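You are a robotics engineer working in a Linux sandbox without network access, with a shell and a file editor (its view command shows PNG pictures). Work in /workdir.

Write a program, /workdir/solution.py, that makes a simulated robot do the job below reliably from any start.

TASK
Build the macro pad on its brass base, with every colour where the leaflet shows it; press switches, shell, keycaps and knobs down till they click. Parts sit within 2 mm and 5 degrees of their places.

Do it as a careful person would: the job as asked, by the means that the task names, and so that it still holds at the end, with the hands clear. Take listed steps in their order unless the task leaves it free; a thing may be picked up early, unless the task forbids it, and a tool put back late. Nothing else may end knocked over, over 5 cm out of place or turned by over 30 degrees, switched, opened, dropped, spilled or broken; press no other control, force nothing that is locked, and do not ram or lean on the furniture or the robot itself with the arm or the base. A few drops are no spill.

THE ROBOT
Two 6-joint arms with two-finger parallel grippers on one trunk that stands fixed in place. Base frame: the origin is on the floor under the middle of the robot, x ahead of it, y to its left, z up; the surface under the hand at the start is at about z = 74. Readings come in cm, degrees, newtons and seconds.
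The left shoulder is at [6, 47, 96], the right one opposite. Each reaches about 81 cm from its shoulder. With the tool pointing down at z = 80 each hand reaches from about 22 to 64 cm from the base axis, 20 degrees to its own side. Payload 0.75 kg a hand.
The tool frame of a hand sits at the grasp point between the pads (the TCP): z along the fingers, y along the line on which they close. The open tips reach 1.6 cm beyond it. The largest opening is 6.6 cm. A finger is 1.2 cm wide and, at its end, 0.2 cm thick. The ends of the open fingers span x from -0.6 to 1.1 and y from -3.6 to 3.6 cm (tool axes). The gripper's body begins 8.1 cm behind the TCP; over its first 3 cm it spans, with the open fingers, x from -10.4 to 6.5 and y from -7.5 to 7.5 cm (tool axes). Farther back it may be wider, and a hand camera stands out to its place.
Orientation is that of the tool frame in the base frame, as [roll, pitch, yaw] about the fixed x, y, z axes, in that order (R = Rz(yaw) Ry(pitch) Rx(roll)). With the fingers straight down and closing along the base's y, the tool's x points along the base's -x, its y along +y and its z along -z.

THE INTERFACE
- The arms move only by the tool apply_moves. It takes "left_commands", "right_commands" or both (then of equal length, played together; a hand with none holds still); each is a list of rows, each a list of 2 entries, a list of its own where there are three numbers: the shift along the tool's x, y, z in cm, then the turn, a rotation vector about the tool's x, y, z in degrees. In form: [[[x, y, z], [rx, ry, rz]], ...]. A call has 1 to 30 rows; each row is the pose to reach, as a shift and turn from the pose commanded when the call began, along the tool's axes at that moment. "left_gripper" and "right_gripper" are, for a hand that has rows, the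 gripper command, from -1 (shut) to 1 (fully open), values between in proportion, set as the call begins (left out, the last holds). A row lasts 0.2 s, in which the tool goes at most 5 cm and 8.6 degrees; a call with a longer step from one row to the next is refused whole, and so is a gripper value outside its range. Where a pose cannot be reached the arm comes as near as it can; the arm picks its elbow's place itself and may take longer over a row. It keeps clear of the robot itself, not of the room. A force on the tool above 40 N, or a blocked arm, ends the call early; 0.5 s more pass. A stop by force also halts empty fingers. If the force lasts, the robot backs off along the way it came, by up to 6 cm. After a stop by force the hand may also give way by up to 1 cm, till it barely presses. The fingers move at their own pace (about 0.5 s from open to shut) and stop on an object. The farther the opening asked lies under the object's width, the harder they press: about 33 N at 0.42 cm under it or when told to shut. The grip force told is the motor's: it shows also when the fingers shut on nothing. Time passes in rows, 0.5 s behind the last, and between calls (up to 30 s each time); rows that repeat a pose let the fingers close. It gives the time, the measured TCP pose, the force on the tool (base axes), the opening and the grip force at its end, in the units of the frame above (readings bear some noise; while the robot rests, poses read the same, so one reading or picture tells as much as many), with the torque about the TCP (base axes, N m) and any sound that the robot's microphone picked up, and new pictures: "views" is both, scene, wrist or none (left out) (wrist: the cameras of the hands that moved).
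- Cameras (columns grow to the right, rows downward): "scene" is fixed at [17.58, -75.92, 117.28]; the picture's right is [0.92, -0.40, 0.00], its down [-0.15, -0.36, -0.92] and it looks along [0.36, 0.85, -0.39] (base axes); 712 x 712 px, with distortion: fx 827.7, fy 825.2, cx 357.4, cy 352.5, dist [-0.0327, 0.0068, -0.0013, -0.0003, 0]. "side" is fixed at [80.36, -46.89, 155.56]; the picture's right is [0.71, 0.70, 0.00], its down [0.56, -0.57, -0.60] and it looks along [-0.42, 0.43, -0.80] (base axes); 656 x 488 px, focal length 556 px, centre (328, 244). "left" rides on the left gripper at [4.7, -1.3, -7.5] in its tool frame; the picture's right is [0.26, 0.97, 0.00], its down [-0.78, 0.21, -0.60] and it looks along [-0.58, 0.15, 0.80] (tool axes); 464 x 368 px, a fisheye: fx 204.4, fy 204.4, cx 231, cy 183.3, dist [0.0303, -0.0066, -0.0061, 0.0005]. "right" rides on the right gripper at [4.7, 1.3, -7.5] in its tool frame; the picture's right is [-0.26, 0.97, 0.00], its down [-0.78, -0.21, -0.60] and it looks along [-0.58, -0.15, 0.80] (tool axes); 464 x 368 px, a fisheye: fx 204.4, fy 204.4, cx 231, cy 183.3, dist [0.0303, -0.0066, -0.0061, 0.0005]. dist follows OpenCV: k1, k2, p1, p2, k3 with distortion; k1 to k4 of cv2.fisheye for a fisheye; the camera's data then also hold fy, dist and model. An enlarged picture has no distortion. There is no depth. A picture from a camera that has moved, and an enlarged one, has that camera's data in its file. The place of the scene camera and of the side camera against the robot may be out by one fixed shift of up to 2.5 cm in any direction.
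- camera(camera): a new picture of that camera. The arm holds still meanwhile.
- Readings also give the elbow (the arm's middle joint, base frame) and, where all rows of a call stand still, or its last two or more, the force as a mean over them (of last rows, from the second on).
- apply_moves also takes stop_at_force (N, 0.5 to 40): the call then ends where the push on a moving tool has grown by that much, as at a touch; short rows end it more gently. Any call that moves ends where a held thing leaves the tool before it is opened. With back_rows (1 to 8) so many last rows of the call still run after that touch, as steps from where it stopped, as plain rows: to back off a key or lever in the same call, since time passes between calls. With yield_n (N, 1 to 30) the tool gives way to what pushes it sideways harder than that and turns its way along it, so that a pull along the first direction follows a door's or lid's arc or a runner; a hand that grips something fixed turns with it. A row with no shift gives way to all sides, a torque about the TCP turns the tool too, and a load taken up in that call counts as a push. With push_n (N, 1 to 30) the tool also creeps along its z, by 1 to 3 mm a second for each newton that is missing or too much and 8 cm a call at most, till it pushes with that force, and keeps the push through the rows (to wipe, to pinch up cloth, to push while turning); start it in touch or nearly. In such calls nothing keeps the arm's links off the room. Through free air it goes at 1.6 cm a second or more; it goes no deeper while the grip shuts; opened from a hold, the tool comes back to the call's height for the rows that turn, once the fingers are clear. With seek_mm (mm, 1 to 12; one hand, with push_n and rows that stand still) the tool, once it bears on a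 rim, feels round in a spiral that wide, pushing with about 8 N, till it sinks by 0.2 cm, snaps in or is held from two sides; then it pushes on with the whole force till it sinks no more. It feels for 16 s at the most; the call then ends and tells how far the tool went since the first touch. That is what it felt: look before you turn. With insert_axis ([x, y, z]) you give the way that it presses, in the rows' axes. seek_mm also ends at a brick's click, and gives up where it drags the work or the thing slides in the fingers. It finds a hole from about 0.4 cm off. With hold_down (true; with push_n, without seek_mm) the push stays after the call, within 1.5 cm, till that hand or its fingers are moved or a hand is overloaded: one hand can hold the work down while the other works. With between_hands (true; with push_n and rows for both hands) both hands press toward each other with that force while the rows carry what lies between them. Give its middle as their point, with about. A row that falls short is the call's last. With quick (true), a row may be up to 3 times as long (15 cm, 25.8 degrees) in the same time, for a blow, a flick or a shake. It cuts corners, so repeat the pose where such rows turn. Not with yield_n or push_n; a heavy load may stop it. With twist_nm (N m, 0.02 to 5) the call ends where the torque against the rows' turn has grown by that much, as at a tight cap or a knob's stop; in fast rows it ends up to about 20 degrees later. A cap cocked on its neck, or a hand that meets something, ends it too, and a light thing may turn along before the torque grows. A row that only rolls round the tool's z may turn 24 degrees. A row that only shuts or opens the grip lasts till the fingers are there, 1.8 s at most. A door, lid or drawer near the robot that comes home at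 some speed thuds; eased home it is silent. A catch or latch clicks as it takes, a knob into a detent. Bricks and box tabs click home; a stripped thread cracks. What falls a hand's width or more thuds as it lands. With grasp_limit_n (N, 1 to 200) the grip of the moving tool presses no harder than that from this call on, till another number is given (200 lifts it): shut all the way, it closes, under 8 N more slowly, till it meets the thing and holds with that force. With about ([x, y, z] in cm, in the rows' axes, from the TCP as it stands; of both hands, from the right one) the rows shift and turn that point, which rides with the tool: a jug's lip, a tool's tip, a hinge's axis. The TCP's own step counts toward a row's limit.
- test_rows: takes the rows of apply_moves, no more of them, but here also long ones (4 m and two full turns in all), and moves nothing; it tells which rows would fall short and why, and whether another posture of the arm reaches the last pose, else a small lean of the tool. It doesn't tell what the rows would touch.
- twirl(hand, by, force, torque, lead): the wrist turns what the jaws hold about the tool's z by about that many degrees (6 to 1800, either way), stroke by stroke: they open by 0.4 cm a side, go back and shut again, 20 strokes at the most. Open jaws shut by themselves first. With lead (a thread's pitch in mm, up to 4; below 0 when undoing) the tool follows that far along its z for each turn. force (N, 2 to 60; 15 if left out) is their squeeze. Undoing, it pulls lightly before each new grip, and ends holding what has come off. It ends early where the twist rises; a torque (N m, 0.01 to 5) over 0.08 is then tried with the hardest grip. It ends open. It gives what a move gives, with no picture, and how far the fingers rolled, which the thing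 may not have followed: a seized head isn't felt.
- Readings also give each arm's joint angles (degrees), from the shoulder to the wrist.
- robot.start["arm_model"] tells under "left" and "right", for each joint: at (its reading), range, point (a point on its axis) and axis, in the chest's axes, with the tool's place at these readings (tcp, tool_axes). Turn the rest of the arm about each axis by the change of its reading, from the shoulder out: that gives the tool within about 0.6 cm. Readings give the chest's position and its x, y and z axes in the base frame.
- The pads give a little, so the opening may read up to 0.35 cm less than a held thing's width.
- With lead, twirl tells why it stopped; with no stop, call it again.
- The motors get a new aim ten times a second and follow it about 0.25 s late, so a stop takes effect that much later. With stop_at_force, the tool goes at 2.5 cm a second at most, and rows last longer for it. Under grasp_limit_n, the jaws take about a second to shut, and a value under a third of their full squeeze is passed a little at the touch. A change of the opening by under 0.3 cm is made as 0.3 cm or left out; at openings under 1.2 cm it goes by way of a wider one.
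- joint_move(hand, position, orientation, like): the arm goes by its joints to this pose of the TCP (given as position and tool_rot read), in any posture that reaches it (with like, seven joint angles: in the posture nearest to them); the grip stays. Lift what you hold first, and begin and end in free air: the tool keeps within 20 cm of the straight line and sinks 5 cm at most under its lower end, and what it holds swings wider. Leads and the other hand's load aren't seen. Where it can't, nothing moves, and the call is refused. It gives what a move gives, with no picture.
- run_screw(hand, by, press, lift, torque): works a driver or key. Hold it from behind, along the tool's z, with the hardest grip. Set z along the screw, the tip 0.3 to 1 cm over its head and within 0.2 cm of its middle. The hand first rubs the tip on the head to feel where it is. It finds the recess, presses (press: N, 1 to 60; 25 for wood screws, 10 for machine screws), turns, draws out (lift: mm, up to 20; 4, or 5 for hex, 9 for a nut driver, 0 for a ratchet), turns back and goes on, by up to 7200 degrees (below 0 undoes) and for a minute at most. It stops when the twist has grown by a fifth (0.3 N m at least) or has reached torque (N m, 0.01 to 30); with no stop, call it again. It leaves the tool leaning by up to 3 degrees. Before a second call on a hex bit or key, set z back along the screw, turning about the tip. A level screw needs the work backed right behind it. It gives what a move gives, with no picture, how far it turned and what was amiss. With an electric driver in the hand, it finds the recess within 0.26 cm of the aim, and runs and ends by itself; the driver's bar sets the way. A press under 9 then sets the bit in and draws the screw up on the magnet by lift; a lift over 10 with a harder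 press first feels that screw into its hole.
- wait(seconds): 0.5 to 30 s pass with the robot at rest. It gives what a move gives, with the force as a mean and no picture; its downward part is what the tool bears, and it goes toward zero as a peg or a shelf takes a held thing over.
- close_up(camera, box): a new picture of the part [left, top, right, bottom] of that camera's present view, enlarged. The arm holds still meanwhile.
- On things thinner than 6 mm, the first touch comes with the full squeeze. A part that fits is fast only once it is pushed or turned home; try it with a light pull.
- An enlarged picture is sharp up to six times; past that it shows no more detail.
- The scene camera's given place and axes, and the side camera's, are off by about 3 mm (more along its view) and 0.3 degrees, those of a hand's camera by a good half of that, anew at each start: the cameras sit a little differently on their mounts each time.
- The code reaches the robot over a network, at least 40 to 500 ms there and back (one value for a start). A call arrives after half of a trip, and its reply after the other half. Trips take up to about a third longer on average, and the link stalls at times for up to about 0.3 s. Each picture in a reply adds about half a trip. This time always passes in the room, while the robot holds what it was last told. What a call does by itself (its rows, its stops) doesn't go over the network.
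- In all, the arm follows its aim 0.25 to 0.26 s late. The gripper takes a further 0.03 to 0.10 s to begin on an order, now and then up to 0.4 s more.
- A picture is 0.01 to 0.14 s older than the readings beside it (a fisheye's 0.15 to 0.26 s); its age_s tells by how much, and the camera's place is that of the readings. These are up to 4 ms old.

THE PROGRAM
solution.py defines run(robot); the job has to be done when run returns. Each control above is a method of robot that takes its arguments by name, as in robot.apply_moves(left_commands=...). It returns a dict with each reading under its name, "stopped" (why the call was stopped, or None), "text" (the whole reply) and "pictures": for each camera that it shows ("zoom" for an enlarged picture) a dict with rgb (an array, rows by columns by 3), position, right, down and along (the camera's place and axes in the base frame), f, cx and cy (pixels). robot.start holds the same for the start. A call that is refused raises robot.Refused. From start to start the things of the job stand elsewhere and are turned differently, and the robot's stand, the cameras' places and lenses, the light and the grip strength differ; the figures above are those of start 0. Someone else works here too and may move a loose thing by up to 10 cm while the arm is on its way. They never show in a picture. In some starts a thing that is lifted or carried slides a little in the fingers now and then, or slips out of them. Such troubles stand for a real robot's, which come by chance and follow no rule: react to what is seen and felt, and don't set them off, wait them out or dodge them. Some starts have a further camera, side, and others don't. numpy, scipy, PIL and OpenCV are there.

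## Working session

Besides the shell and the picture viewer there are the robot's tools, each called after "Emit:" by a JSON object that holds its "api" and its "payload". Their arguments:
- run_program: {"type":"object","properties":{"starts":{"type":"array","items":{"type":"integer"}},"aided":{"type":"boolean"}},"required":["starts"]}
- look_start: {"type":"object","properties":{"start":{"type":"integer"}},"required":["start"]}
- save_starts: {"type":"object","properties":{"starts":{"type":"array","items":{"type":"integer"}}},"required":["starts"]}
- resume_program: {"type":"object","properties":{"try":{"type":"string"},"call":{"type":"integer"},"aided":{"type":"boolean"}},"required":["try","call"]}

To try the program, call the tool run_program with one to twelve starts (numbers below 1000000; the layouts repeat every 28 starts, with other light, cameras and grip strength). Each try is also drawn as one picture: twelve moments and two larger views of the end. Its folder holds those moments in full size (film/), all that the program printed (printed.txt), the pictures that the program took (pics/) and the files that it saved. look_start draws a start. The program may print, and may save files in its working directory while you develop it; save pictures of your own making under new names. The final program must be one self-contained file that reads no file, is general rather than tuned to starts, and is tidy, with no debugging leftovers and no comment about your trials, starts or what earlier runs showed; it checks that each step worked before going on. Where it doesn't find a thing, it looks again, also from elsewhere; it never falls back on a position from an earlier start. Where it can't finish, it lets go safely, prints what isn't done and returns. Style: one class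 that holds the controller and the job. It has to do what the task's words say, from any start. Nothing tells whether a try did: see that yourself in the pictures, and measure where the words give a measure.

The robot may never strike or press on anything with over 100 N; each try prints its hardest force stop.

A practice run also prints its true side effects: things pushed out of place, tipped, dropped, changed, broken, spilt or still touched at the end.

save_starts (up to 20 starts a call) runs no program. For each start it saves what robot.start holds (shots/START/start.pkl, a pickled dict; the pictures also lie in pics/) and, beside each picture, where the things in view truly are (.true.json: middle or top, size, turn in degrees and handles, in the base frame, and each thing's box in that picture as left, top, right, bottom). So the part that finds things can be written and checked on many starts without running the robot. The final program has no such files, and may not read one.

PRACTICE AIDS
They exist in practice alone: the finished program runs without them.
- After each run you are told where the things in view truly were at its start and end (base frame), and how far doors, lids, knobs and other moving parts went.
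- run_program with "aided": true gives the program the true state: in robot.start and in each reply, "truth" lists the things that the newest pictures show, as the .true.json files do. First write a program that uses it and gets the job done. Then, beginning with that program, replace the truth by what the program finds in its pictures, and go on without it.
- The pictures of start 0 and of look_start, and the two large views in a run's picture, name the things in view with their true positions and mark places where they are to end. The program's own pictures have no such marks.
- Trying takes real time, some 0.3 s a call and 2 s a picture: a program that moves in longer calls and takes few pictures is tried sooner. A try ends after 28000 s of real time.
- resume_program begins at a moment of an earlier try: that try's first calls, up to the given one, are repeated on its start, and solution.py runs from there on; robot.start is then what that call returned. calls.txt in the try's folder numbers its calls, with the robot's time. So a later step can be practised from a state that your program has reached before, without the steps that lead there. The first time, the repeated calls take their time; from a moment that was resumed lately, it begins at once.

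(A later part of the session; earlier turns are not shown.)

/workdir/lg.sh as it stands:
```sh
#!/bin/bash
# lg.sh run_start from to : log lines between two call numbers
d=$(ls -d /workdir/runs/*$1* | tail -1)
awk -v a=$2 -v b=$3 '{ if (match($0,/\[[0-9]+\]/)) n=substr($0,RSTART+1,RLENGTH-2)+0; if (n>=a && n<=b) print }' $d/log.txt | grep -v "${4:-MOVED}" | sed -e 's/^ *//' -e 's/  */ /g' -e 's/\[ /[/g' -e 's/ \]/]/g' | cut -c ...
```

Emit:
{"api": "run_program", "payload": {"starts": [275,276,277,278,279,280,281,282,283,284,285,286]}}

```text
start 275: the program ran to its end; ended at 1469 s after 1002 calls; force stops 0; side effects: none; picture: runs/053_start275/film.png
truly, at the start (base frame, cm): green pad board middle [55.0, 36.5, 76.4], turned -90.0 degrees; silver pad plate middle [63.1, 36.5, 75.4], turned -90.0 degrees; cream pad shell middle [45.7, 31.2, 76.0], turned 92.0 degrees; teal pad switch middle [56.5, -20.7, 75.8], turned -90.0 degrees; orange pad switch middle [56.5, -8.1, 75.8], turned -90.0 degrees; purple pad switch middle [56.5, -24.9, 75.8], turned -90.0 degrees; pink pad switch middle [56.5, -12.3, 75.8], turned -90.0 degrees; white pad switch middle [56.5, -16.5, 75.8], turned -90.0 degrees; red pad keycap middle [51.5, -12.1, 75.0], turned -90.0 degrees; yellow pad keycap middle [51.5, -25.3, 75.0], turned -90.0 degrees; green pad keycap middle [51.5, -16.5, 75.0], turned -90.0 degrees; blue pad keycap middle [51.5, -7.7, 75.0], turned -90.0 degrees; grey pad keycap middle [51.5, -20.9, 75.0], turned -90.0 degrees; gold pad knob middle [46.5, -20.0, 75.1], turned -90.0 degrees; silver pad knob middle [46.5, -13.0, 75.1], turned -90.0 degrees; black key parts tray middle [51.5, -16.5, 74.7], turned -90.0 degrees
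truly, at the end (base frame, cm): green pad board middle [49.0, 9.8, 76.7], turned -94.0 degrees; silver pad plate middle [49.0, 9.8, 76.0], turned -94.0 degrees; cream pad shell middle [49.0, 9.8, 75.9], turned -94.0 degrees; teal pad switch middle [49.5, 16.1, 76.3], turned -94.0 degrees; orange pad switch middle [49.4, 14.2, 76.3], turned -94.0 degrees; pink pad switch middle [49.1, 10.4, 76.3], turned -94.0 degrees; white pad switch middle [48.9, 8.5, 76.3], turned -94.0 degrees; red pad keycap middle [49.5, 16.1, 77.3], turned -94.0 degrees; yellow pad keycap middle [49.4, 14.2, 77.3], turned -94.0 degrees; green pad keycap middle [49.2, 12.3, 77.3], turned -94.0 degrees; blue pad keycap middle [49.1, 10.4, 77.3], turned -94.0 degrees; grey pad keycap middle [48.9, 8.5, 77.3], turned -94.0 degrees; gold pad knob middle [48.7, 5.9, 77.6], turned -94.0 degrees; silver pad knob middle [48.5, 3.1, 77.6], turned -94.0 degrees; black case parts tray middle [52.6, 36.5, 74.7], turned -89.0 degrees; black key parts tray middle [51.0, -16.8, 74.7], turned -91.0 degrees
The macro pad is built.

start 276: the program ran to its end; ended at 1887 s after 1195 calls; force stops 0; side effects: none; picture: runs/053_start276/film.png
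truly, at the start (base frame, cm): green pad board middle [50.4, 45.8, 76.6], turned -179.0 degrees; silver pad plate middle [63.1, 36.5, 75.4], turned -90.0 degrees; cream pad shell middle [44.5, 32.8, 76.2], turned -92.0 degrees; teal pad switch middle [55.8, -21.9, 75.8], turned -91.0 degrees; orange pad switch middle [56.1, -9.3, 75.8], turned -91.0 degrees; purple pad switch middle [55.7, -26.1, 75.8], turned -91.0 degrees; pink pad switch middle [56.0, -13.5, 75.8], turned -91.0 degrees; white pad switch middle [55.9, -17.7, 75.8], turned -91.0 degrees; red pad keycap middle [51.0, -13.2, 75.0], turned -91.0 degrees; yellow pad keycap middle [50.7, -26.4, 75.0], turned -91.0 degrees; green pad keycap middle [50.9, -17.6, 75.0], turned -91.0 degrees; blue pad keycap middle [51.1, -8.8, 75.0], turned -91.0 degrees; grey pad keycap middle [50.8, -22.0, 75.0], turned -91.0 degrees; gold pad knob middle [45.8, -20.9, 75.1], turned -91.0 degrees; silver pad knob middle [46.0, -13.9, 75.1], turned -91.0 degrees; teal t-shirt middle [37.9, -63.6, 78.6], its own corners (two of the hem, then the upper outer ends) [[47.7, -67.9, 74.2], [44.5, -66.0, 74.1], [47.5, -59.6, 77.0], [47.5, -61.1, 74.4]], the middle of its top edge [32.0, -61.5, 81.9], 12% lying open
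truly, at the end (base frame, cm): green pad board middle [48.9, 9.6, 76.7], turned -91.0 degrees; silver pad plate middle [48.9, 9.6, 76.0], turned -91.0 degrees; cream pad shell middle [48.9, 9.6, 75.9], turned -91.0 degrees; teal pad switch middle [49.0, 16.0, 76.3], turned -90.0 degrees; orange pad switch middle [49.0, 14.1, 76.3], turned -91.0 degrees; purple pad switch middle [48.9, 12.2, 76.3], turned -90.0 degrees; pink pad switch middle [48.9, 10.3, 76.3], turned -91.0 degrees; white pad switch middle [48.9, 8.4, 76.3], turned -90.0 degrees; red pad keycap middle [49.0, 16.0, 77.3], turned -91.0 degrees; yellow pad keycap middle [49.0, 14.1, 77.3], turned -91.0 degrees; green pad keycap middle [48.9, 12.2, 77.3], turned -91.0 degrees; blue pad keycap middle [48.9, 10.3, 77.3], turned 179.0 degrees; grey pad keycap middle [48.9, 8.4, 77.3], turned -91.0 degrees; gold pad knob middle [48.9, 5.7, 77.6], turned -92.0 degrees; silver pad knob middle [48.8, 2.9, 77.6], turned -92.0 degrees; black case parts tray middle [52.7, 36.6, 74.7], turned -90.0 degrees
Try 1: the teal switch doesn't slide into its place.
Try 1: stopped in row 8 (right hand): the held thing left the tool; the commanded pose is now the measured one.
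The macro pad is built.

start 277: the program ran to its end; ended at 1595 s after 1051 calls; force stops 0; side effects: none; picture: runs/053_start277/film.png
truly, at the start (base frame, cm): green pad board middle [56.1, 27.9, 76.4], turned -101.0 degrees; silver pad plate middle [63.1, 26.5, 75.4], turned -90.0 degrees; cream pad shell middle [47.5, 21.9, 76.0], turned 88.0 degrees; teal pad switch middle [55.6, -32.1, 75.8], turned -95.0 degrees; orange pad switch middle [56.7, -19.6, 75.8], turned -95.0 degrees; purple pad switch middle [55.2, -36.3, 75.8], turned -95.0 degrees; pink pad switch middle [56.3, -23.8, 75.8], turned -95.0 degrees; white pad switch middle [55.9, -28.0, 75.8], turned -95.0 degrees; red pad keycap middle [51.3, -23.1, 75.0], turned -95.0 degrees; yellow pad keycap middle [50.2, -36.3, 75.0], turned -95.0 degrees; green pad keycap middle [50.9, -27.5, 75.0], turned -95.0 degrees; blue pad keycap middle [51.7, -18.7, 75.0], turned -95.0 degrees; grey pad keycap middle [50.6, -31.9, 75.0], turned -95.0 degrees; gold pad knob middle [45.7, -30.6, 75.1], turned -95.0 degrees; silver pad knob middle [46.3, -23.6, 75.1], turned -95.0 degrees; brass pad base middle [49.0, 0.0, 75.1], turned -90.0 degrees
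truly, at the end (base frame, cm): green pad board middle [49.2, -0.4, 76.7], turned -89.0 degrees; silver pad plate middle [49.2, -0.4, 76.0], turned -89.0 degrees; cream pad shell middle [49.2, -0.4, 75.9], turned -89.0 degrees; teal pad switch middle [49.1, 6.0, 76.3], turned -89.0 degrees; orange pad switch middle [49.1, 4.0, 76.3], turned -89.0 degrees; purple pad switch middle [49.2, 2.1, 76.3], turned -89.0 degrees; pink pad switch middle [49.2, 0.2, 76.3], turned -89.0 degrees; white pad switch middle [49.2, -1.7, 76.3], turned -89.0 degrees; red pad keycap middle [49.1, 6.0, 77.3], turned -90.0 degrees; yellow pad keycap middle [49.1, 4.0, 77.3], turned -90.0 degrees; green pad keycap middle [49.2, 2.1, 77.3], turned -90.0 degrees; blue pad keycap middle [49.2, 0.2, 77.3], turned -90.0 degrees; grey pad keycap middle [49.2, -1.7, 77.3], turned -90.0 degrees; gold pad knob middle [49.3, -4.3, 77.6], turned -90.0 degrees; silver pad knob middle [49.3, -7.1, 77.6], turned -90.0 degrees; black key parts tray middle [49.0, -29.4, 74.7], turned -96.0 degrees
Try 1: the grip on the black case tray missed.
The macro pad is built.

start 278: the program ran to its end; ended at 1686 s after 963 calls; force stops 0; side effects: none; picture: runs/053_start278/film.png
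truly, at the start (base frame, cm): green pad board middle [57.2, 26.2, 76.4], turned 87.0 degrees; silver pad plate middle [63.1, 21.5, 75.4], turned -90.0 degrees; cream pad shell middle [46.9, 21.5, 76.0], turned -90.0 degrees; teal pad switch middle [56.0, -37.4, 75.8], turned -92.0 degrees; orange pad switch middle [56.3, -24.8, 75.8], turned -92.0 degrees; purple pad switch middle [55.9, -41.6, 75.8], turned -92.0 degrees; pink pad switch middle [56.2, -29.0, 75.8], turned -92.0 degrees; white pad switch middle [56.1, -33.2, 75.8], turned -92.0 degrees; red pad keycap middle [51.2, -28.7, 75.0], turned -92.0 degrees; yellow pad keycap middle [50.9, -41.9, 75.0], turned -92.0 degrees; green pad keycap middle [51.1, -33.1, 75.0], turned -92.0 degrees; blue pad keycap middle [51.4, -24.3, 75.0], turned -92.0 degrees; grey pad keycap middle [51.0, -37.5, 75.0], turned -92.0 degrees; gold pad knob middle [46.0, -36.4, 75.1], turned -92.0 degrees; silver pad knob middle [46.2, -29.4, 75.1], turned -92.0 degrees; brass pad base middle [49.0, -5.0, 75.1], turned -90.0 degrees
truly, at the end (base frame, cm): green pad board middle [48.9, -4.5, 76.7], turned -86.0 degrees; silver pad plate middle [48.9, -4.5, 76.0], turned -86.0 degrees; cream pad shell middle [48.9, -4.5, 75.9], turned -86.0 degrees; teal pad switch middle [48.5, 1.9, 76.3], turned -87.0 degrees; orange pad switch middle [48.6, 0.0, 76.3], turned -86.0 degrees; purple pad switch middle [48.7, -1.9, 76.3], turned -87.0 degrees; pink pad switch middle [48.8, -3.8, 76.3], turned -86.0 degrees; white pad switch middle [48.9, -5.7, 76.3], turned -86.0 degrees; red pad keycap middle [48.5, 1.9, 77.3], turned -86.0 degrees; yellow pad keycap middle [48.6, 0.0, 77.3], turned -86.0 degrees; green pad keycap middle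 [48.7, -1.9, 77.3], turned -87.0 degrees; blue pad keycap middle [48.8, -3.8, 77.3], turned -86.0 degrees; grey pad keycap middle [48.9, -5.7, 77.3], turned -87.0 degrees; gold pad knob middle [49.1, -8.4, 77.6], turned -86.0 degrees; silver pad knob middle [49.3, -11.2, 77.6], turned -87.0 degrees; black key parts tray middle [51.0, -33.1, 74.7], turned -92.0 degrees
The macro pad is built.

start 279: the program ran to its end; ended at 1756 s after 1194 calls; force stops 0; side effects: none; picture: runs/053_start279/film.png
truly, at the start (base frame, cm): green pad board middle [60.0, 31.5, 76.4], turned -90.0 degrees; silver pad plate middle [68.1, 31.5, 75.4], turned -90.0 degrees; cream pad shell middle [47.9, 31.0, 76.2], turned 122.0 degrees; teal pad switch middle [61.6, -26.0, 75.8], turned -89.0 degrees; orange pad switch middle [61.3, -13.4, 75.8], turned -89.0 degrees; purple pad switch middle [61.7, -30.2, 75.8], turned -89.0 degrees; pink pad switch middle [61.4, -17.6, 75.8], turned -89.0 degrees; white pad switch middle [61.5, -21.8, 75.8], turned -89.0 degrees; red pad keycap middle [56.4, -17.5, 75.0], turned -89.0 degrees; yellow pad keycap middle [56.7, -30.7, 75.0], turned -89.0 degrees; green pad keycap middle [56.5, -21.9, 75.0], turned -89.0 degrees; blue pad keycap middle [56.3, -13.1, 75.0], turned -89.0 degrees; grey pad keycap middle [56.6, -26.3, 75.0], turned -89.0 degrees; gold pad knob middle [51.6, -25.5, 75.1], turned -89.0 degrees; silver pad knob middle [51.4, -18.5, 75.1], turned -89.0 degrees; black key parts tray middle [56.5, -21.9, 74.7], turned -89.0 degrees
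truly, at the end (base frame, cm): green pad board middle [54.0, 5.0, 76.7], turned -91.0 degrees; silver pad plate middle [54.0, 5.0, 76.0], turned -91.0 degrees; cream pad shell middle [54.1, 5.0, 75.9], turned -92.0 degrees; teal pad switch middle [54.2, 11.4, 76.3], turned -91.0 degrees; orange pad switch middle [54.2, 9.5, 76.3], turned -91.0 degrees; purple pad switch middle [54.1, 7.6, 76.3], turned -91.0 degrees; pink pad switch middle [54.1, 5.7, 76.3], turned -91.0 degrees; white pad switch middle [54.0, 3.8, 76.3], turned -91.0 degrees; red pad keycap middle [54.2, 11.4, 77.3], turned -92.0 degrees; yellow pad keycap middle [54.2, 9.5, 77.3], turned -92.0 degrees; green pad keycap middle [54.1, 7.6, 77.3], turned -92.0 degrees; blue pad keycap middle [54.1, 5.7, 77.3], turned -92.0 degrees; grey pad keycap middle [54.0, 3.8, 77.3], turned -92.0 degrees; gold pad knob middle [53.9, 1.1, 77.6], turned -91.0 degrees; silver pad knob middle [53.9, -1.7, 77.6], turned -90.0 degrees; black key parts tray middle [56.1, -22.7, 74.7], turned -90.0 degrees
Try 1: the yellow keycap doesn't slide into its place.
The macro pad is built.

start 280: the program ran to its end; ended at 1945 s after 1038 calls; force stops 0; side effects: none; picture: runs/053_start280/film.png
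truly, at the start (base frame, cm): green pad board middle [55.0, 26.5, 76.4], turned -90.0 degrees; silver pad plate middle [63.1, 26.5, 75.4], turned -90.0 degrees; cream pad shell middle [43.0, 28.6, 76.2], turned 95.0 degrees; teal pad switch middle [55.8, -31.2, 75.8], turned -90.0 degrees; orange pad switch middle [55.8, -18.6, 75.8], turned -90.0 degrees; purple pad switch middle [55.8, -35.4, 75.8], turned -90.0 degrees; pink pad switch middle [55.8, -22.8, 75.8], turned -90.0 degrees; white pad switch middle [55.8, -27.0, 75.8], turned -90.0 degrees; red pad keycap middle [50.8, -22.6, 75.0], turned -90.0 degrees; yellow pad keycap middle [50.8, -35.8, 75.0], turned -90.0 degrees; green pad keycap middle [50.8, -27.0, 75.0], turned -90.0 degrees; blue pad keycap middle [50.8, -18.2, 75.0], turned -90.0 degrees; grey pad keycap middle [50.8, -31.4, 75.0], turned -90.0 degrees; gold pad knob middle [45.8, -30.5, 75.1], turned -90.0 degrees; silver pad knob middle [45.8, -23.5, 75.1], turned -90.0 degrees; black key parts tray middle [50.8, -27.0, 74.7], turned -90.0 degrees
truly, at the end (base frame, cm): green pad board middle [48.0, 0.3, 76.7], turned -100.0 degrees; silver pad plate middle [47.9, 0.3, 76.0], turned -100.0 degrees; cream pad shell middle [48.0, 0.2, 75.9], turned -99.0 degrees; teal pad switch middle [49.0, 6.6, 76.3], turned -99.0 degrees; orange pad switch middle [48.7, 4.7, 76.3], turned -100.0 degrees; purple pad switch middle [48.4, 2.8, 76.3], turned -99.0 degrees; pink pad switch middle [48.1, 0.9, 76.3], turned -99.0 degrees; white pad switch middle [47.7, -0.9, 76.3], turned -100.0 degrees; red pad keycap middle [49.0, 6.6, 77.3], turned -100.0 degrees; yellow pad keycap middle [48.7, 4.7, 77.3], turned -100.0 degrees; green pad keycap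 middle [48.4, 2.8, 77.3], turned -99.0 degrees; blue pad keycap middle [48.1, 0.9, 77.3], turned -99.0 degrees; grey pad keycap middle [47.7, -0.9, 77.3], turned -99.0 degrees; gold pad knob middle [47.3, -3.6, 77.6], turned -126.0 degrees; silver pad knob middle [46.8, -6.3, 77.6], turned -100.0 degrees; black key parts tray middle [48.8, -28.8, 74.7], turned -90.0 degrees
The macro pad is built.

start 281: the program ran to its end; ended at 1604 s after 1106 calls; force stops 0; side effects: none; picture: runs/053_start281/film.png
truly, at the start (base frame, cm): green pad board middle [56.6, 17.2, 76.5], turned -91.0 degrees; silver pad plate middle [63.1, 26.5, 75.4], turned -90.0 degrees; cream pad shell middle [43.3, 26.4, 76.1], turned 10.0 degrees; teal pad switch middle [56.5, -30.7, 75.8], turned -90.0 degrees; orange pad switch middle [56.5, -18.1, 75.8], turned -90.0 degrees; purple pad switch middle [56.5, -34.9, 75.8], turned -90.0 degrees; pink pad switch middle [56.5, -22.3, 75.8], turned -90.0 degrees; white pad switch middle [56.5, -26.5, 75.8], turned -90.0 degrees; red pad keycap middle [51.5, -22.1, 75.0], turned -90.0 degrees; yellow pad keycap middle [51.5, -35.3, 75.0], turned -90.0 degrees; green pad keycap middle [51.5, -26.5, 75.0], turned -90.0 degrees; blue pad keycap middle [51.5, -17.7, 75.0], turned -90.0 degrees; grey pad keycap middle [51.5, -30.9, 75.0], turned -90.0 degrees; gold pad knob middle [46.5, -30.0, 75.1], turned -90.0 degrees; silver pad knob middle [46.5, -23.0, 75.1], turned -90.0 degrees; brass pad base middle [49.0, 0.0, 75.1], turned -90.0 degrees
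truly, at the end (base frame, cm): green pad board middle [48.9, 0.0, 76.7], turned -92.0 degrees; silver pad plate middle [48.9, 0.0, 76.0], turned -92.0 degrees; cream pad shell middle [48.8, 0.0, 75.9], turned -92.0 degrees; teal pad switch middle [49.0, 6.4, 76.3], turned -92.0 degrees; orange pad switch middle [49.0, 4.4, 76.3], turned -92.0 degrees; purple pad switch middle [48.9, 2.5, 76.3], turned -92.0 degrees; pink pad switch middle [48.9, 0.6, 76.3], turned -92.0 degrees; white pad switch middle [48.8, -1.3, 76.3], turned -92.0 degrees; red pad keycap middle [49.0, 6.4, 77.3], turned -91.0 degrees; yellow pad keycap middle [49.0, 4.4, 77.3], turned -92.0 degrees; green pad keycap middle [48.9, 2.5, 77.3], turned -92.0 degrees; blue pad keycap middle [48.9, 0.6, 77.3], turned -92.0 degrees; grey pad keycap middle [48.8, -1.3, 77.3], turned -92.0 degrees; gold pad knob middle [48.7, -3.9, 77.6], turned -91.0 degrees; silver pad knob middle [48.7, -6.7, 77.6], turned -91.0 degrees; black key parts tray middle [50.6, -27.3, 74.7], turned -88.0 degrees
The macro pad is built.

start 282: the program ran to its end; ended at 1498 s after 1055 calls; force stops 0; side effects: none; picture: runs/053_start282/film.png
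truly, at the start (base frame, cm): green pad board middle [56.0, 26.2, 76.5], turned -86.0 degrees; silver pad plate middle [63.1, 36.5, 75.4], turned -90.0 degrees; cream pad shell middle [42.5, 36.9, 76.2], turned -66.0 degrees; teal pad switch middle [55.4, -21.0, 75.8], turned -94.0 degrees; orange pad switch middle [56.3, -8.5, 75.8], turned -94.0 degrees; purple pad switch middle [55.1, -25.2, 75.8], turned -94.0 degrees; pink pad switch middle [56.0, -12.6, 75.8], turned -94.0 degrees; white pad switch middle [55.7, -16.8, 75.8], turned -94.0 degrees; red pad keycap middle [51.0, -12.1, 75.0], turned -94.0 degrees; yellow pad keycap middle [50.1, -25.3, 75.0], turned -94.0 degrees; green pad keycap middle [50.7, -16.5, 75.0], turned -94.0 degrees; blue pad keycap middle [51.3, -7.7, 75.0], turned -94.0 degrees; grey pad keycap middle [50.4, -20.9, 75.0], turned -94.0 degrees; gold pad knob middle [45.5, -19.6, 75.1], turned -94.0 degrees; silver pad knob middle [46.0, -12.6, 75.1], turned -94.0 degrees; brass pad base middle [49.0, 10.0, 75.1], turned -90.0 degrees
truly, at the end (base frame, cm): green pad board middle [49.1, 9.6, 76.7], turned -93.0 degrees; silver pad plate middle [49.1, 9.6, 76.0], turned -93.0 degrees; cream pad shell middle [49.1, 9.7, 75.9], turned -93.0 degrees; teal pad switch middle [49.4, 16.0, 76.3], turned -92.0 degrees; orange pad switch middle [49.3, 14.1, 76.3], turned -93.0 degrees; purple pad switch middle [49.2, 12.2, 76.3], turned -93.0 degrees; pink pad switch middle [49.2, 10.3, 76.3], turned -93.0 degrees; white pad switch middle [49.1, 8.4, 76.3], turned -93.0 degrees; red pad keycap middle [49.4, 16.0, 77.3], turned -93.0 degrees; yellow pad keycap middle [49.3, 14.1, 77.3], turned -93.0 degrees; green pad keycap middle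 [49.2, 12.2, 77.3], turned -93.0 degrees; blue pad keycap middle [49.2, 10.3, 77.3], turned -93.0 degrees; grey pad keycap middle [49.1, 8.4, 77.3], turned -93.0 degrees; gold pad knob middle [48.9, 5.7, 77.6], turned -91.0 degrees; silver pad knob middle [48.8, 2.9, 77.6], turned -91.0 degrees; black case parts tray middle [52.6, 36.5, 74.7], turned -89.0 degrees
The macro pad is built.

start 283: the program ran to its end; ended at 1410 s after 977 calls; force stops 0; side effects: none; picture: runs/053_start283/film.png
truly, at the start (base frame, cm): green pad board middle [55.0, 26.5, 76.4], turned -90.0 degrees; silver pad plate middle [63.1, 26.5, 75.4], turned -90.0 degrees; cream pad shell middle [46.9, 26.5, 76.0], turned -90.0 degrees; teal pad switch middle [55.3, -32.2, 75.8], turned -94.0 degrees; orange pad switch middle [56.1, -19.6, 75.8], turned -94.0 degrees; purple pad switch middle [55.0, -36.4, 75.8], turned -94.0 degrees; pink pad switch middle [55.8, -23.8, 75.8], turned -94.0 degrees; white pad switch middle [55.5, -28.0, 75.8], turned -94.0 degrees; red pad keycap middle [50.9, -23.3, 75.0], turned -94.0 degrees; yellow pad keycap middle [49.9, -36.4, 75.0], turned -94.0 degrees; green pad keycap middle [50.6, -27.7, 75.0], turned -94.0 degrees; blue pad keycap middle [51.2, -18.9, 75.0], turned -94.0 degrees; grey pad keycap middle [50.3, -32.1, 75.0], turned -94.0 degrees; gold pad knob middle [45.3, -30.8, 75.1], turned -94.0 degrees; silver pad knob middle [45.8, -23.8, 75.1], turned -94.0 degrees; black key parts tray middle [50.6, -27.7, 74.7], turned -94.0 degrees
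truly, at the end (base frame, cm): green pad board middle [48.6, -0.4, 76.7], turned -95.0 degrees; silver pad plate middle [48.6, -0.4, 76.0], turned -95.0 degrees; cream pad shell middle [48.6, -0.3, 75.9], turned -95.0 degrees; teal pad switch middle [49.2, 6.0, 76.3], turned -95.0 degrees; orange pad switch middle [49.0, 4.1, 76.3], turned -95.0 degrees; purple pad switch middle [48.8, 2.2, 76.3], turned -95.0 degrees; pink pad switch middle [48.6, 0.3, 76.3], turned -95.0 degrees; white pad switch middle [48.5, -1.6, 76.3], turned -95.0 degrees; red pad keycap middle [49.2, 6.0, 77.3], turned -96.0 degrees; yellow pad keycap middle [49.0, 4.1, 77.3], turned -96.0 degrees; green pad keycap middle [48.8, 2.2, 77.3], turned -96.0 degrees; blue pad keycap middle [48.6, 0.3, 77.3], turned -96.0 degrees; grey pad keycap middle [48.5, -1.6, 77.3], turned -96.0 degrees; gold pad knob middle [48.2, -4.3, 77.6], turned -103.0 degrees; silver pad knob middle [48.0, -7.0, 77.6], turned -102.0 degrees; black key parts tray middle [50.4, -27.7, 74.7], turned -94.0 degrees
Try 1: the red keycap isn't where it was.
The macro pad is built.

start 284: the program ran to its end; ended at 1571 s after 1011 calls; force stops 0; side effects: none; picture: runs/053_start284/film.png
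truly, at the start (base frame, cm): green pad board middle [55.0, 26.5, 76.4], turned -90.0 degrees; silver pad plate middle [63.1, 26.5, 75.4], turned -90.0 degrees; cream pad shell middle [46.9, 26.5, 76.0], turned -90.0 degrees; teal pad switch middle [56.0, -31.7, 75.8], turned -89.0 degrees; orange pad switch middle [55.8, -19.1, 75.8], turned -89.0 degrees; purple pad switch middle [56.1, -35.9, 75.8], turned -89.0 degrees; pink pad switch middle [55.9, -23.3, 75.8], turned -89.0 degrees; white pad switch middle [55.9, -27.5, 75.8], turned -89.0 degrees; red pad keycap middle [50.9, -23.2, 75.0], turned -89.0 degrees; yellow pad keycap middle [51.1, -36.4, 75.0], turned -89.0 degrees; green pad keycap middle [50.9, -27.6, 75.0], turned -89.0 degrees; blue pad keycap middle [50.8, -18.8, 75.0], turned -89.0 degrees; grey pad keycap middle [51.0, -32.0, 75.0], turned -89.0 degrees; gold pad knob middle [46.0, -31.2, 75.1], turned -89.0 degrees; silver pad knob middle [45.9, -24.2, 75.1], turned -89.0 degrees; brass pad base middle [49.0, 0.0, 75.1], turned -90.0 degrees
truly, at the end (base frame, cm): green pad board middle [48.7, -0.6, 76.7], turned -97.0 degrees; silver pad plate middle [48.7, -0.6, 76.0], turned -97.0 degrees; cream pad shell middle [48.7, -0.6, 75.9], turned -96.0 degrees; teal pad switch middle [49.4, 5.8, 76.3], turned -97.0 degrees; orange pad switch middle [49.2, 3.9, 76.3], turned -97.0 degrees; purple pad switch middle [49.0, 2.0, 76.3], turned -96.0 degrees; pink pad switch middle [48.7, 0.1, 76.3], turned -97.0 degrees; white pad switch middle [48.5, -1.8, 76.3], turned -97.0 degrees; red pad keycap middle [49.4, 5.8, 77.3], turned -97.0 degrees; yellow pad keycap middle [49.2, 3.9, 77.3], turned -97.0 degrees; green pad keycap middle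 [49.0, 2.0, 77.3], turned -96.0 degrees; blue pad keycap middle [48.7, 0.1, 77.3], turned -97.0 degrees; grey pad keycap middle [48.5, -1.8, 77.3], turned -97.0 degrees; gold pad knob middle [48.2, -4.5, 77.6], turned -97.0 degrees; silver pad knob middle [47.9, -7.3, 77.6], turned -97.0 degrees; black key parts tray middle [50.8, -27.7, 74.7], turned -89.0 degrees
The macro pad is built.

start 285: the program ran to its end; ended at 1674 s after 1133 calls; force stops 0; side effects: none; picture: runs/053_start285/film.png
truly, at the start (base frame, cm): green pad board middle [60.0, 31.5, 76.4], turned -90.0 degrees; silver pad plate middle [68.1, 31.5, 75.4], turned -90.0 degrees; cream pad shell middle [51.9, 31.5, 76.0], turned -90.0 degrees; teal pad switch middle [61.8, -26.0, 75.8], turned -87.0 degrees; orange pad switch middle [61.2, -13.4, 75.8], turned -87.0 degrees; purple pad switch middle [62.0, -30.2, 75.8], turned -87.0 degrees; pink pad switch middle [61.4, -17.6, 75.8], turned -87.0 degrees; white pad switch middle [61.6, -21.8, 75.8], turned -87.0 degrees; red pad keycap middle [56.4, -17.6, 75.0], turned -87.0 degrees; yellow pad keycap middle [57.0, -30.8, 75.0], turned -87.0 degrees; green pad keycap middle [56.6, -22.0, 75.0], turned -87.0 degrees; blue pad keycap middle [56.2, -13.2, 75.0], turned -87.0 degrees; grey pad keycap middle [56.8, -26.4, 75.0], turned -87.0 degrees; gold pad knob middle [51.8, -25.7, 75.1], turned -87.0 degrees; silver pad knob middle [51.4, -18.7, 75.1], turned -87.0 degrees; brass pad base middle [54.0, 5.0, 75.1], turned -90.0 degrees
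truly, at the end (base frame, cm): green pad board middle [53.8, 4.8, 76.7], turned -97.0 degrees; silver pad plate middle [53.8, 4.8, 76.0], turned -97.0 degrees; cream pad shell middle [53.8, 4.8, 75.9], turned -97.0 degrees; teal pad switch middle [54.6, 11.1, 76.3], turned -97.0 degrees; orange pad switch middle [54.4, 9.3, 76.3], turned -97.0 degrees; purple pad switch middle [54.1, 7.4, 76.3], turned -97.0 degrees; pink pad switch middle [53.9, 5.5, 76.3], turned -97.0 degrees; white pad switch middle [53.7, 3.6, 76.3], turned -97.0 degrees; red pad keycap middle [54.6, 11.1, 77.3], turned -97.0 degrees; yellow pad keycap middle [54.4, 9.3, 77.3], turned -98.0 degrees; green pad keycap middle [54.1, 7.4, 77.3], turned -98.0 degrees; blue pad keycap middle [53.9, 5.5, 77.3], turned -98.0 degrees; grey pad keycap middle [53.7, 3.6, 77.3], turned -98.0 degrees; gold pad knob middle [53.4, 0.9, 77.6], turned -98.0 degrees; silver pad knob middle [53.0, -1.9, 77.6], turned -98.0 degrees; black key parts tray middle [57.7, -22.3, 74.7], turned -87.0 degrees
Try 1: the yellow keycap doesn't go down.
Try 2: the yellow keycap was gripped too low or askew.
The macro pad is built.

start 286: the program ran to its end; ended at 1571 s after 994 calls; force stops 0; side effects: none; picture: runs/053_start286/film.png
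truly, at the start (base frame, cm): green pad board middle [59.9, 33.7, 76.4], turned -78.0 degrees; silver pad plate middle [68.1, 31.5, 75.4], turned -90.0 degrees; cream pad shell middle [51.9, 31.5, 76.0], turned -90.0 degrees; teal pad switch middle [61.5, -25.7, 75.8], turned -90.0 degrees; orange pad switch middle [61.5, -13.1, 75.8], turned -90.0 degrees; purple pad switch middle [61.5, -29.9, 75.8], turned -90.0 degrees; pink pad switch middle [61.5, -17.3, 75.8], turned -90.0 degrees; white pad switch middle [61.5, -21.5, 75.8], turned -90.0 degrees; red pad keycap middle [56.5, -17.1, 75.0], turned -90.0 degrees; yellow pad keycap middle [56.5, -30.3, 75.0], turned -90.0 degrees; green pad keycap middle [56.5, -21.5, 75.0], turned -90.0 degrees; blue pad keycap middle [56.5, -12.7, 75.0], turned -90.0 degrees; grey pad keycap middle [56.5, -25.9, 75.0], turned -90.0 degrees; gold pad knob middle [51.5, -25.0, 75.1], turned -90.0 degrees; silver pad knob middle [51.5, -18.0, 75.1], turned -90.0 degrees; brass pad base middle [54.0, 5.0, 75.1], turned -90.0 degrees
truly, at the end (base frame, cm): green pad board middle [53.9, 4.3, 76.7], turned -93.0 degrees; silver pad plate middle [54.0, 4.3, 76.0], turned -93.0 degrees; cream pad shell middle [54.0, 4.4, 75.9], turned -93.0 degrees; teal pad switch middle [54.3, 10.7, 76.3], turned -93.0 degrees; orange pad switch middle [54.2, 8.8, 76.3], turned -94.0 degrees; purple pad switch middle [54.1, 6.9, 76.3], turned -93.0 degrees; pink pad switch middle [54.0, 5.0, 76.3], turned -93.0 degrees; white pad switch middle [53.9, 3.1, 76.3], turned -93.0 degrees; red pad keycap middle [54.3, 10.7, 77.3], turned -94.0 degrees; yellow pad keycap middle [54.2, 8.8, 77.3], turned -94.0 degrees; green pad keycap middle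 [54.1, 6.9, 77.3], turned -93.0 degrees; blue pad keycap middle [54.0, 5.0, 77.3], turned -94.0 degrees; grey pad keycap middle [53.9, 3.1, 77.3], turned -94.0 degrees; gold pad knob middle [53.7, 0.4, 77.6], turned -93.0 degrees; silver pad knob middle [53.6, -2.3, 77.6], turned -93.0 degrees; black key parts tray middle [56.5, -21.1, 74.7], turned -88.0 degrees
The macro pad is built.
```

```bash
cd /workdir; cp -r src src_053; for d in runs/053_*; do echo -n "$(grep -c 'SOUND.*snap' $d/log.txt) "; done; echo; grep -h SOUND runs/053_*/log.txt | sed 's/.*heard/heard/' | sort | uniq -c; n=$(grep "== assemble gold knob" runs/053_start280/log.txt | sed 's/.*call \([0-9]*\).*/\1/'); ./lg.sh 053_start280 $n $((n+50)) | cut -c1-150
```

```text
13 13 14 13 13 14 13 13 13 13 13 13 
      3 heard: pop
    157 heard: snap
      1 heard: snap, snap
[885] v248 measure grey keycap [29.29 -4.68 76.81 -0.45 -0.01 -82.43] d [0.17 0.05 0.08 0.75 -0.79 -0.08] 0.85 e125 0.1s 
[885] v249 measure grey keycap [29.29 -4.68 76.81 -0.45 0.04 -82.43] d [-0. -0. 0. 0.01 0.05 0.01] 0.85 e125 0.3s 
hand [0.13 0.12 -0.3 1.63 -1.42 -1.47]
SITS True
== assemble gold knob: call 885 t 1642
[885] > assemble gold knob
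[885] > lies_ready right gold knob
[885] > ready_pad right
[885] > seize right gold knob hold [0. 0. 0.55 0. 0. 0.] cost -0.24
[889] v250 measure gold knob [43.93 -32.15 74.17 -0.48 -0.1 -88.59] d [0.03 0. 0.02 -0.02 0.74 -0.01] 0.63 e119 0.1s 
[889] v251 measure gold knob [43.93 -32.15 74.17 -0.48 0.09 -88.59] d [-0. -0. 0. 0. 0.19 -0.] 0.64 e122 0.3s 
hand [0.11 0.12 -0.32 1.5 -1.78 -1.46]
[892] lower 3 (np.float64(1.54), 0.2) [-0.02 0.09 1.61 0.29 -0.26 0.19] [-0.6 -0.8 1.] 3.12
[893] v252 measure gold knob [43.92 -32.11 74.14 -0.56 -0.41 -88.59] d [-0.03 0.04 -0.01 -0.1 0.12 -0.] 0.67 e150 0.1s 
hand [0.12 0.1 -0.31 1.6 -1.82 -1.45]
[900] lower 7 (0, 0.08) [0.06 0.03 0.01 -0.04 -0.37 -0.11] [-1.7 -0.9 0.5] 3.12
grip 1.8 [-0.7 -0.2 0.9]
[903] v253 measure_grip gold knob [44.09 -32.09 76.79 -0.15 -0.48 -88.56] d [0.09 -0.03 0.04 0.07 -0.27 0.] 0.66 e153 0.1s 
[903] > insert right gold knob
[905] v254 measure_grip gold knob [29.61 -7.29 80.43 0.12 0.16 -82.65] d [0. 0. -0.01 -0.11 -0.04 0.] 0.65 e151 0.1s 
[907] v255 measure brass base [29.07 -3.47 74.02 -0.01 0.41 -82.32] d [-0.01 -0.03 0.01 -0.06 0.33 0.03] 0.68 e354 0.3s 
[907] v256 measure brass base [29.04 -3.47 74.03 -0.07 0.94 -82.28] d [-0.02 -0.01 0. -0.06 0.53 0.04] 0.69 e362 1.7s 
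hand [0.11 0.13 -0.31 1.45 -1.61 -1.44]
[911] lower 4 (1.9, 0.12) [-0.03 -0.03 1.88 -0.85 0.34 -0.33] [0.8 1.1 1.1] 1.8
[912] v257 measure_grip gold knob [29.54 -7.41 78.76 -0.78 0.32 -82.62] d [0. 0. -0.01 0.02 -0.09 0.] 0.65 e149 0.1s 
[914] v258 measure brass base [29.05 -3.44 74. 0.1 0.18 -82.15] d [-0.03 0. -0. 0.05 0.1 0.15] 0.71 e441 0.2s 
hand [0.13 0.13 -0.31 1.37 -1.63 -1.53]
[916] lower 2 (1.1, 0.04) [0.04 0.03 1.11 -0.59 0.38 0.08] [-1.1 -0.5 1.1] 1.8
[924] lower 8 (0.0, 0.2, 0.5, 0.16) [-0.05 -0.04 -0.01 -1.14 0.71 -0.03] [-0.9 -0.3 1.8] 1.8
SOUND 925 heard: snap
[925] bear 8 dz -0.15 [1.9 3.3 12.6] 1.8
[925] > let_go right
[930] v259 measure brass base [29.14 -3.45 73.96 0.27 -0.1 -82.45] d [0.06 -0.01 -0.04 0.21 -0.18 -0.15] 0.63 e520 0.2s 
hand [0.13 0.14 -0.27 1.43 -1.47 -1.54]
[931] v260 measure gold knob [29.62 -7.39 76.77 -0.37 -0.19 -82.32] d [0.14 0.03 0.05 0.6 -0.9 0.] 0.69 e142 0.1s 
[931] v261 measure gold knob [29.62 -7.39 76.77 -0.37 -0.22 -82.32] d [0. 0. -0. -0. -0.02 0.] 0.69 e142 0.3s 
hand [0.11 0.13 -0.27 1.43 -1.47 -1.56]
SITS True
== assemble silver knob: call 931 t 1726
[931] > assemble silver knob
[931] > lies_ready right silver knob
[931] > ready_pad right
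[931] > seize right silver knob hold [0. 0. 0.55 0. 0. 0.] cost -0.25
[935] v262 measure silver knob [44.21 -25.16 74.21 -0.74 -0.15 -88.6] d [0.08 -0.03 0.15 -0.42 -0.37 0.01] 0.62 e118 0.1s 
[935] v263 measure silver knob [44.2 -25.16 74.21 -0.79 -0.1 -88.6] d [-0. -0. 0. -0.05 0.05 -0.] 0.63 e119 0.3s 
hand [0.09 0.13 -0.32 1.61 -1.41 -1.58]
```

View /workdir/runs/053_start280/film.png

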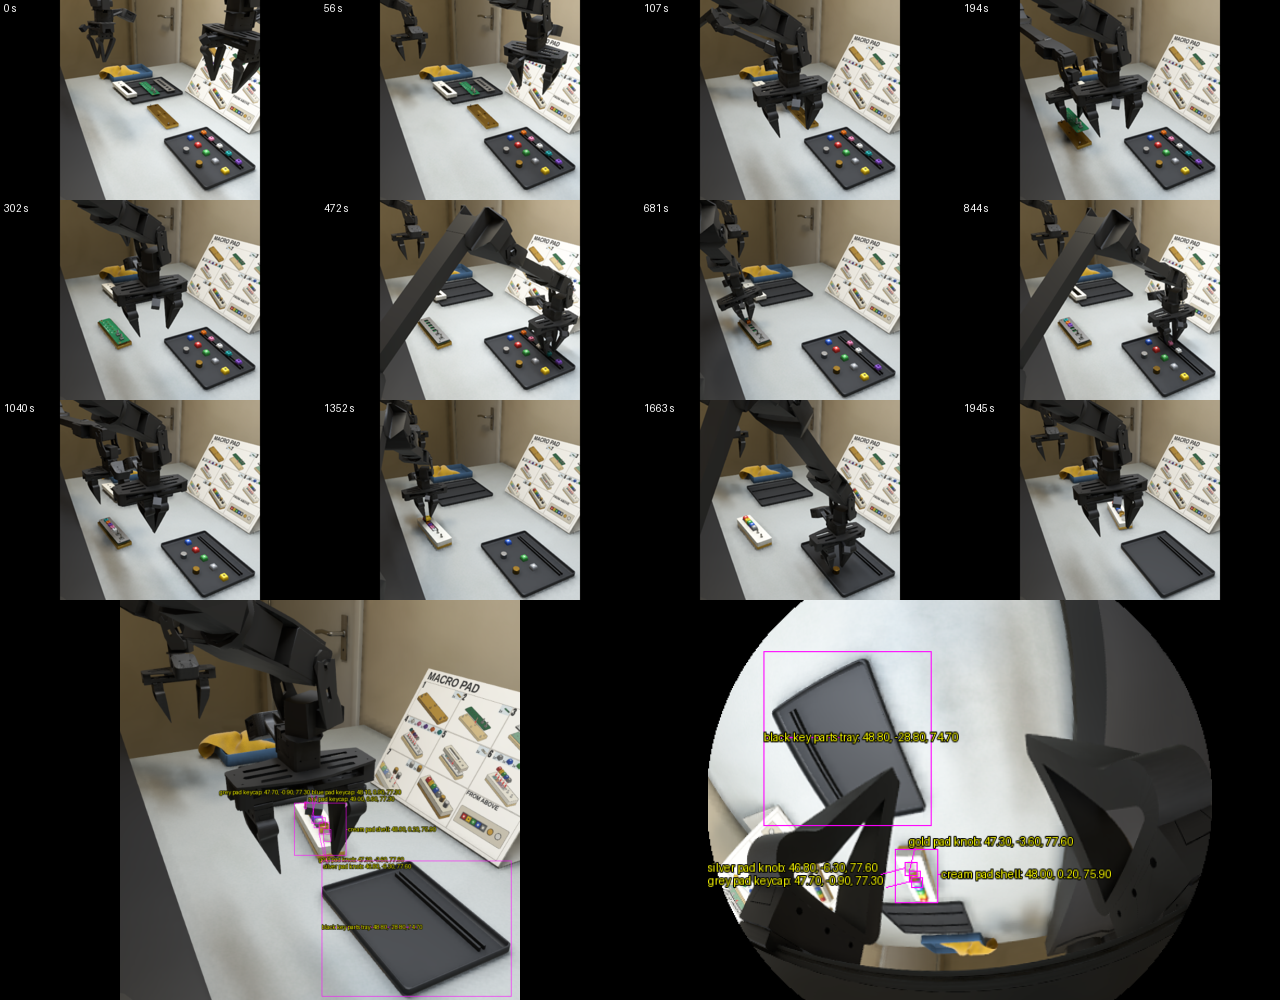

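```bash
cd /workdir; grep -n "pop\|snap, snap" runs/05[0-3]_*/log.txt runs/043_*/log.txt | cut -c1-100; for s in 277 280; do n=$(grep "SOUND.*pop" runs/053_start$s/log.txt | head -1 | awk '{print $2}'); echo "--- $s $n"; grep -n "SOUND\|== " runs/053_start$s/log.txt | grep -B3 -A3 pop | cut -c1-80; ./lg.sh 053_start$s $((n-14)) $((n+12)) 'hand \[' | cut -c1-140; done
```

```text
runs/050_start252/log.txt:753:   SOUND 1178 heard: pop
runs/051_start262/log.txt:828:   SOUND 1058 heard: pop
runs/051_start274/log.txt:805:   SOUND 1124 heard: pop
runs/053_start277/log.txt:753:   SOUND 1041 heard: pop
runs/053_start280/log.txt:737:   SOUND 1028 heard: pop
runs/053_start285/log.txt:513:   SOUND 739 heard: pop
runs/053_start285/log.txt:556:   SOUND 808 heard: snap, snap
runs/043_start224/log.txt:738:   SOUND 985 heard: pop
runs/043_start249/log.txt:741:   SOUND 1002 heard: pop
--- 277 1041
718:== put_back black case tray: call 996 t 1491
737:== put_back black key tray: call 1020 t 1533
742:== put_back brass base: call 1025 t 1541
753:   SOUND 1041 heard: pop
756:   SOUND 1046 heard: snap
[1029] v275 measure brass base [27.95 -2.5 74.34 -0.29 0.33 -93.65] d [0.25 -0.02 0.33 -0.26 0.33 0.73] 0.65 e637 0.3s 
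[1029] v276 measure brass base [27.95 -2.5 74.34 -0.28 0.4 -93.65] d [-0. 0. 0. 0.02 0.07 0.] 0.65 e638 1.8s 
[1033] lower 4 (np.float64(4.47), 0.2) [-0.04 -0.05 4.52 0.57 0.33 -0.07] [-1.2 2.1 0.9] 6.43
[1035] v277 measure brass base [27.85 -2.49 74.02 -0.01 -0. -94.16] d [0.03 -0.03 0.01 0.02 -0. 0.07] 0.61 e632 0.2s 
[1040] lower 5 (0, 0.08) [0.05 0.04 -0.1 1.28 0.59 0.09] [-1.5 2. 0.9] 6.43
SOUND 1041 heard: pop
grip 5.18 [-3.5 5.2 4.1]
[1044] > let_go left
SOUND 1046 heard: snap
[1049] v278 measure brass base [49.21 0.11 73.99 -0.03 -0.34 -89.75] d [-0.04 -0.03 -0.01 -0.03 -0.34 -0.55] 0.71 e668 0.3s 
[1049] v279 measure brass base [49.22 0.11 73.99 -0.03 -0.42 -89.75] d [0. -0. -0. -0. -0.09 -0.] 0.71 e677 1.8s 
END 1051 t 1595.0 pics 307 cpu 136.763888591
--- 280 1028
702:== put_back black case tray: call 981 t 1816
721:== put_back black key tray: call 1005 t 1866
726:== put_back brass base: call 1010 t 1876
737:   SOUND 1028 heard: pop
740:   SOUND 1033 heard: snap
[1014] v281 measure brass base [28.69 -2.84 73.87 -0.73 0.93 -84.22] d [-0.41 0.68 -0.14 -0.8 0.83 -1.82] 0.62 e616 0.3s 
[1014] v282 measure brass base [28.68 -2.84 73.87 -0.76 1.1 -84.24] d [-0.01 -0. -0. -0.03 0.17 -0.02] 0.63 e620 1.8s 
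[1019] lower 4 (np.float64(4.47), 0.2) [-0.02 0.02 4.34 0.27 0.13 -0.02] [-2. 4.2 0.3] 6.42
[1021] v283 measure brass base [28.86 -3.2 73.99 -0.06 0.14 -83.28] d [-0.17 -0.03 -0.02 -0.12 0.04 -0.37] 0.58 e588 0.2s 
[1027] lower 6 (0, 0.08) [-0.03 0.02 -0.14 0.81 0.52 0.02] [-2.3 1.6 1.1] 6.42
SOUND 1028 heard: pop
grip 5.19 [-0.5 2. 7.4]
[1031] > let_go left
SOUND 1033 heard: snap
[1036] v284 measure brass base [48.48 0.36 73.85 0.78 -1.32 -98.57] d [-0.01 0.04 -0.15 0.79 -1.32 -0.83] 0.65 e618 0.3s 
[1036] v285 measure brass base [48.49 0.36 73.85 0.76 -1.55 -98.56] d [0.01 -0. -0. -0.02 -0.23 0.] 0.66 e627 1.7s 
END 1038 t 1944.6 pics 307 cpu 133.824759731
```

```bash
cd /workdir; for f in $(grep -l "heard: pop" runs/0[345]*/log.txt); do echo -n "$(basename $(dirname $f)): "; grep "SOUND\|^== " $f | grep -B1 -A2 pop | sed -e 's/ *SOUND //; s/heard: //; s/: call.*//' | tr '\n' '|'; echo; done; ls -d runs/0{33,34,35,37,43,50,51,53}_* | wc -l; ./lg.sh 053_start285 715 815 'hand \[\|measure brass' | cut -c1-135
```

```text
035_start221: == put_back brass base|1179 pop|1184 snap|
035_start222: == put_back brass base|968 pop|973 snap|
043_start224: == put_back brass base|985 pop|988 snap|
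043_start249: == put_back brass base|1002 pop|1007 snap|
050_start252: == put_back brass base|1178 pop|1183 snap|
051_start262: == put_back brass base|1058 pop|1060 snap|
051_start274: == put_back brass base|1124 pop|1129 snap|
053_start277: == put_back brass base|1041 pop|1046 snap|
053_start280: == put_back brass base|1028 pop|1033 snap|
053_start285: == assemble yellow keycap|739 pop|== assemble yellow keycap|== assemble yellow keycap|
92
[717] v191 measure_grip yellow keycap [50.32 -37.62 77.25 -0.57 -0.97 -85.91] d [0.03 -0.07 0.06 -0.18 -0.93 0.74] 0.85 e147 0.1s 
[717] > insert right yellow keycap
[719] v192 measure_grip yellow keycap [27.91 1.4 80.05 0.04 0.18 -85.25] d [0. 0.01 -0.04 -0.22 0.19 0.18] 0.82 e140 0.1s 
[726] lower 5 (1.6, 0.12) [-0.01 -0.04 1.55 -0.42 0.27 0.07] [-0.9 -3.8 1.6] 1.72
[727] v195 measure_grip yellow keycap [27.96 1.59 78.34 -0.25 0.51 -85.28] d [-0.01 -0.01 0.02 0.14 0.17 -0.01] 0.79 e134 0.1s 
[731] lower 2 (0.7999999999999999, 0.04) [-0.01 0.03 0.85 -0.51 0.17 -0.02] [-2.5 -5.5 1.2] 1.72
[736] lower 5 (0.0, 0.2, 0.5, 0.16) [0.17 0.07 0.33 -0.3 0.08 -0.14] [-2.4 -6.1 3.] 1.72
[737] bear 8 dz -0.03 [2.4 6.1 12.2] 1.72
[738] bear 14 dz -0.25 [2.7 6.2 16.] 1.73
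SOUND 739 heard: pop
[739] bear 20 dz -0.24 [4. 10.3 24.3] 1.77
[740] v197 measure_grip yellow keycap [28.07 1.54 77.04 0.18 12.44 -85.79] d [-0.05 0.1 0.47 -0.09 11.97 -0.33] 0.80 e137 0.1s 
[740] TROUBLE in assemble: the yellow keycap doesn't go down 
[740] > recover
== assemble yellow keycap: call 742 t 1077
[742] > assemble yellow keycap
[742] > ready_pad right
[742] > put_down right
[751] lower 8 (0.8, 0.05) [-0.08 0.02 0.79 -0.06 -0.27 -0.17] [-0.2 -0.1 -0.1] 1.77
[754] lower 3 (0, 0.2) [0.27 0.04 0.62 0.39 -1.05 -0.07] [-3.3 -1.8 10.8] 1.77
[754] > let_go right
[757] TROUBLE in assemble: the yellow keycap was gripped too low or askew 
[757] > recover
== assemble yellow keycap: call 760 t 1109
[760] > assemble yellow keycap
[760] > lies_ready right yellow keycap
[760] > track_down right yellow keycap [50.61 -37.4 75.42]
[760] > look_out right [50.61 -37.4 74.]
[762] > look_out right [51.13 -38.05 74.]
[765] v198 examine yellow keycap [50.66 -37.74 74.85 0.33 -0.48 -90.69] d [-0. -0. 0. -0.07 -0.03 -0.03] 0.84 e96 0.0s 
[765] > ready_pad right
[765] > seize right yellow keycap hold [0. 0. 0.22 0. 0. 0.] cost -0.24
[768] v199 measure yellow keycap [50.78 -37.96 74.8 0.03 -0.53 -90.45] d [0.12 -0.22 -0.05 -0.31 -0.05 0.23] 0.85 e131 0.1s 
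[768] v200 measure yellow keycap [50.78 -37.96 74.8 -0.04 -0.56 -90.45] d [0. 0. -0. -0.06 -0.03 0.] 0.85 e132 0.4s 
[772] lower 4 (np.float64(1.5550000000000002), 0.2) [0.03 -0.04 1.51 0.2 -0.45 0.06] [-0.3 -0.4 1.] 2.98
[773] v201 measure yellow keycap [50.78 -37.91 74.82 0.1 -0.51 -90.44] d [0.01 0.02 -0.01 0.03 0.11 0.09] 0.85 e152 0.1s 
[777] lower 4 (0, 0.08) [0.03 -0.01 -0.05 -0.02 -0.67 -0.01] [-1.6 -2. 0.9] 2.98
grip 1.72 [0.6 -0.9 0.7]
[780] v202 measure_grip yellow keycap [50.83 -37.91 76.87 -0.13 0.25 -90.25] d [0.03 -0. 0.02 -0.34 0.44 0.35] 0.85 e149 0.1s 
[780] > insert right yellow keycap
[782] v203 measure_grip yellow keycap [28.03 1.47 79.99 -0. 0.49 -85.44] d [-0. 0.01 -0.02 -0.11 0.28 0.23] 0.81 e138 0.1s 
[789] lower 5 (1.6, 0.12) [0.02 0.06 1.63 -0.1 0.24 0.05] [0.5 1.4 0.4] 1.72
[790] v206 measure_grip yellow keycap [28.01 1.7 78.4 -0.05 0.08 -85.3] d [0. -0. 0. 0.03 -0.23 -0.06] 0.78 e130 0.1s 
[800] lower 8 (0.7999999999999999, 0.04) [0.02 -0.01 0.82 -0.37 0.24 0.04] [-0.5 -0.6 1.4] 1.72
[807] lower 7 (0.0, 0.2, 0.5, 0.16) [0. 0.04 0.15 -0.26 -0.04 -0.07] [-0.9 -1. 7.5] 1.72
SOUND 808 heard: snap, snap
[808] bear 8 dz -0.21 [2.1 8.7 14.2] 1.72
[808] > let_go right
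[814] v209 measure yellow keycap [27.98 1.53 76.91 -2.27 -0.43 -85.68] d [0.09 -0.05 0.2 -2.84 -0.42 -0.4] 0.74 e108 0.1s 
[814] v210 measure yellow keycap [27.98 1.53 76.91 -2.38 -0.39 -85.71] d [-0. 0. -0. -0.11 0.04 -0.03] 0.74 e108 0.3s 
SITS True
== assemble green keycap: call 814 t 1194
[814] > assemble green keycap
[814] > lies_ready right green keycap
[814] > ready_pad right
[814] > seize right green keycap hold [0. 0. 0.22 0. 0. 0.] cost -0.24
```

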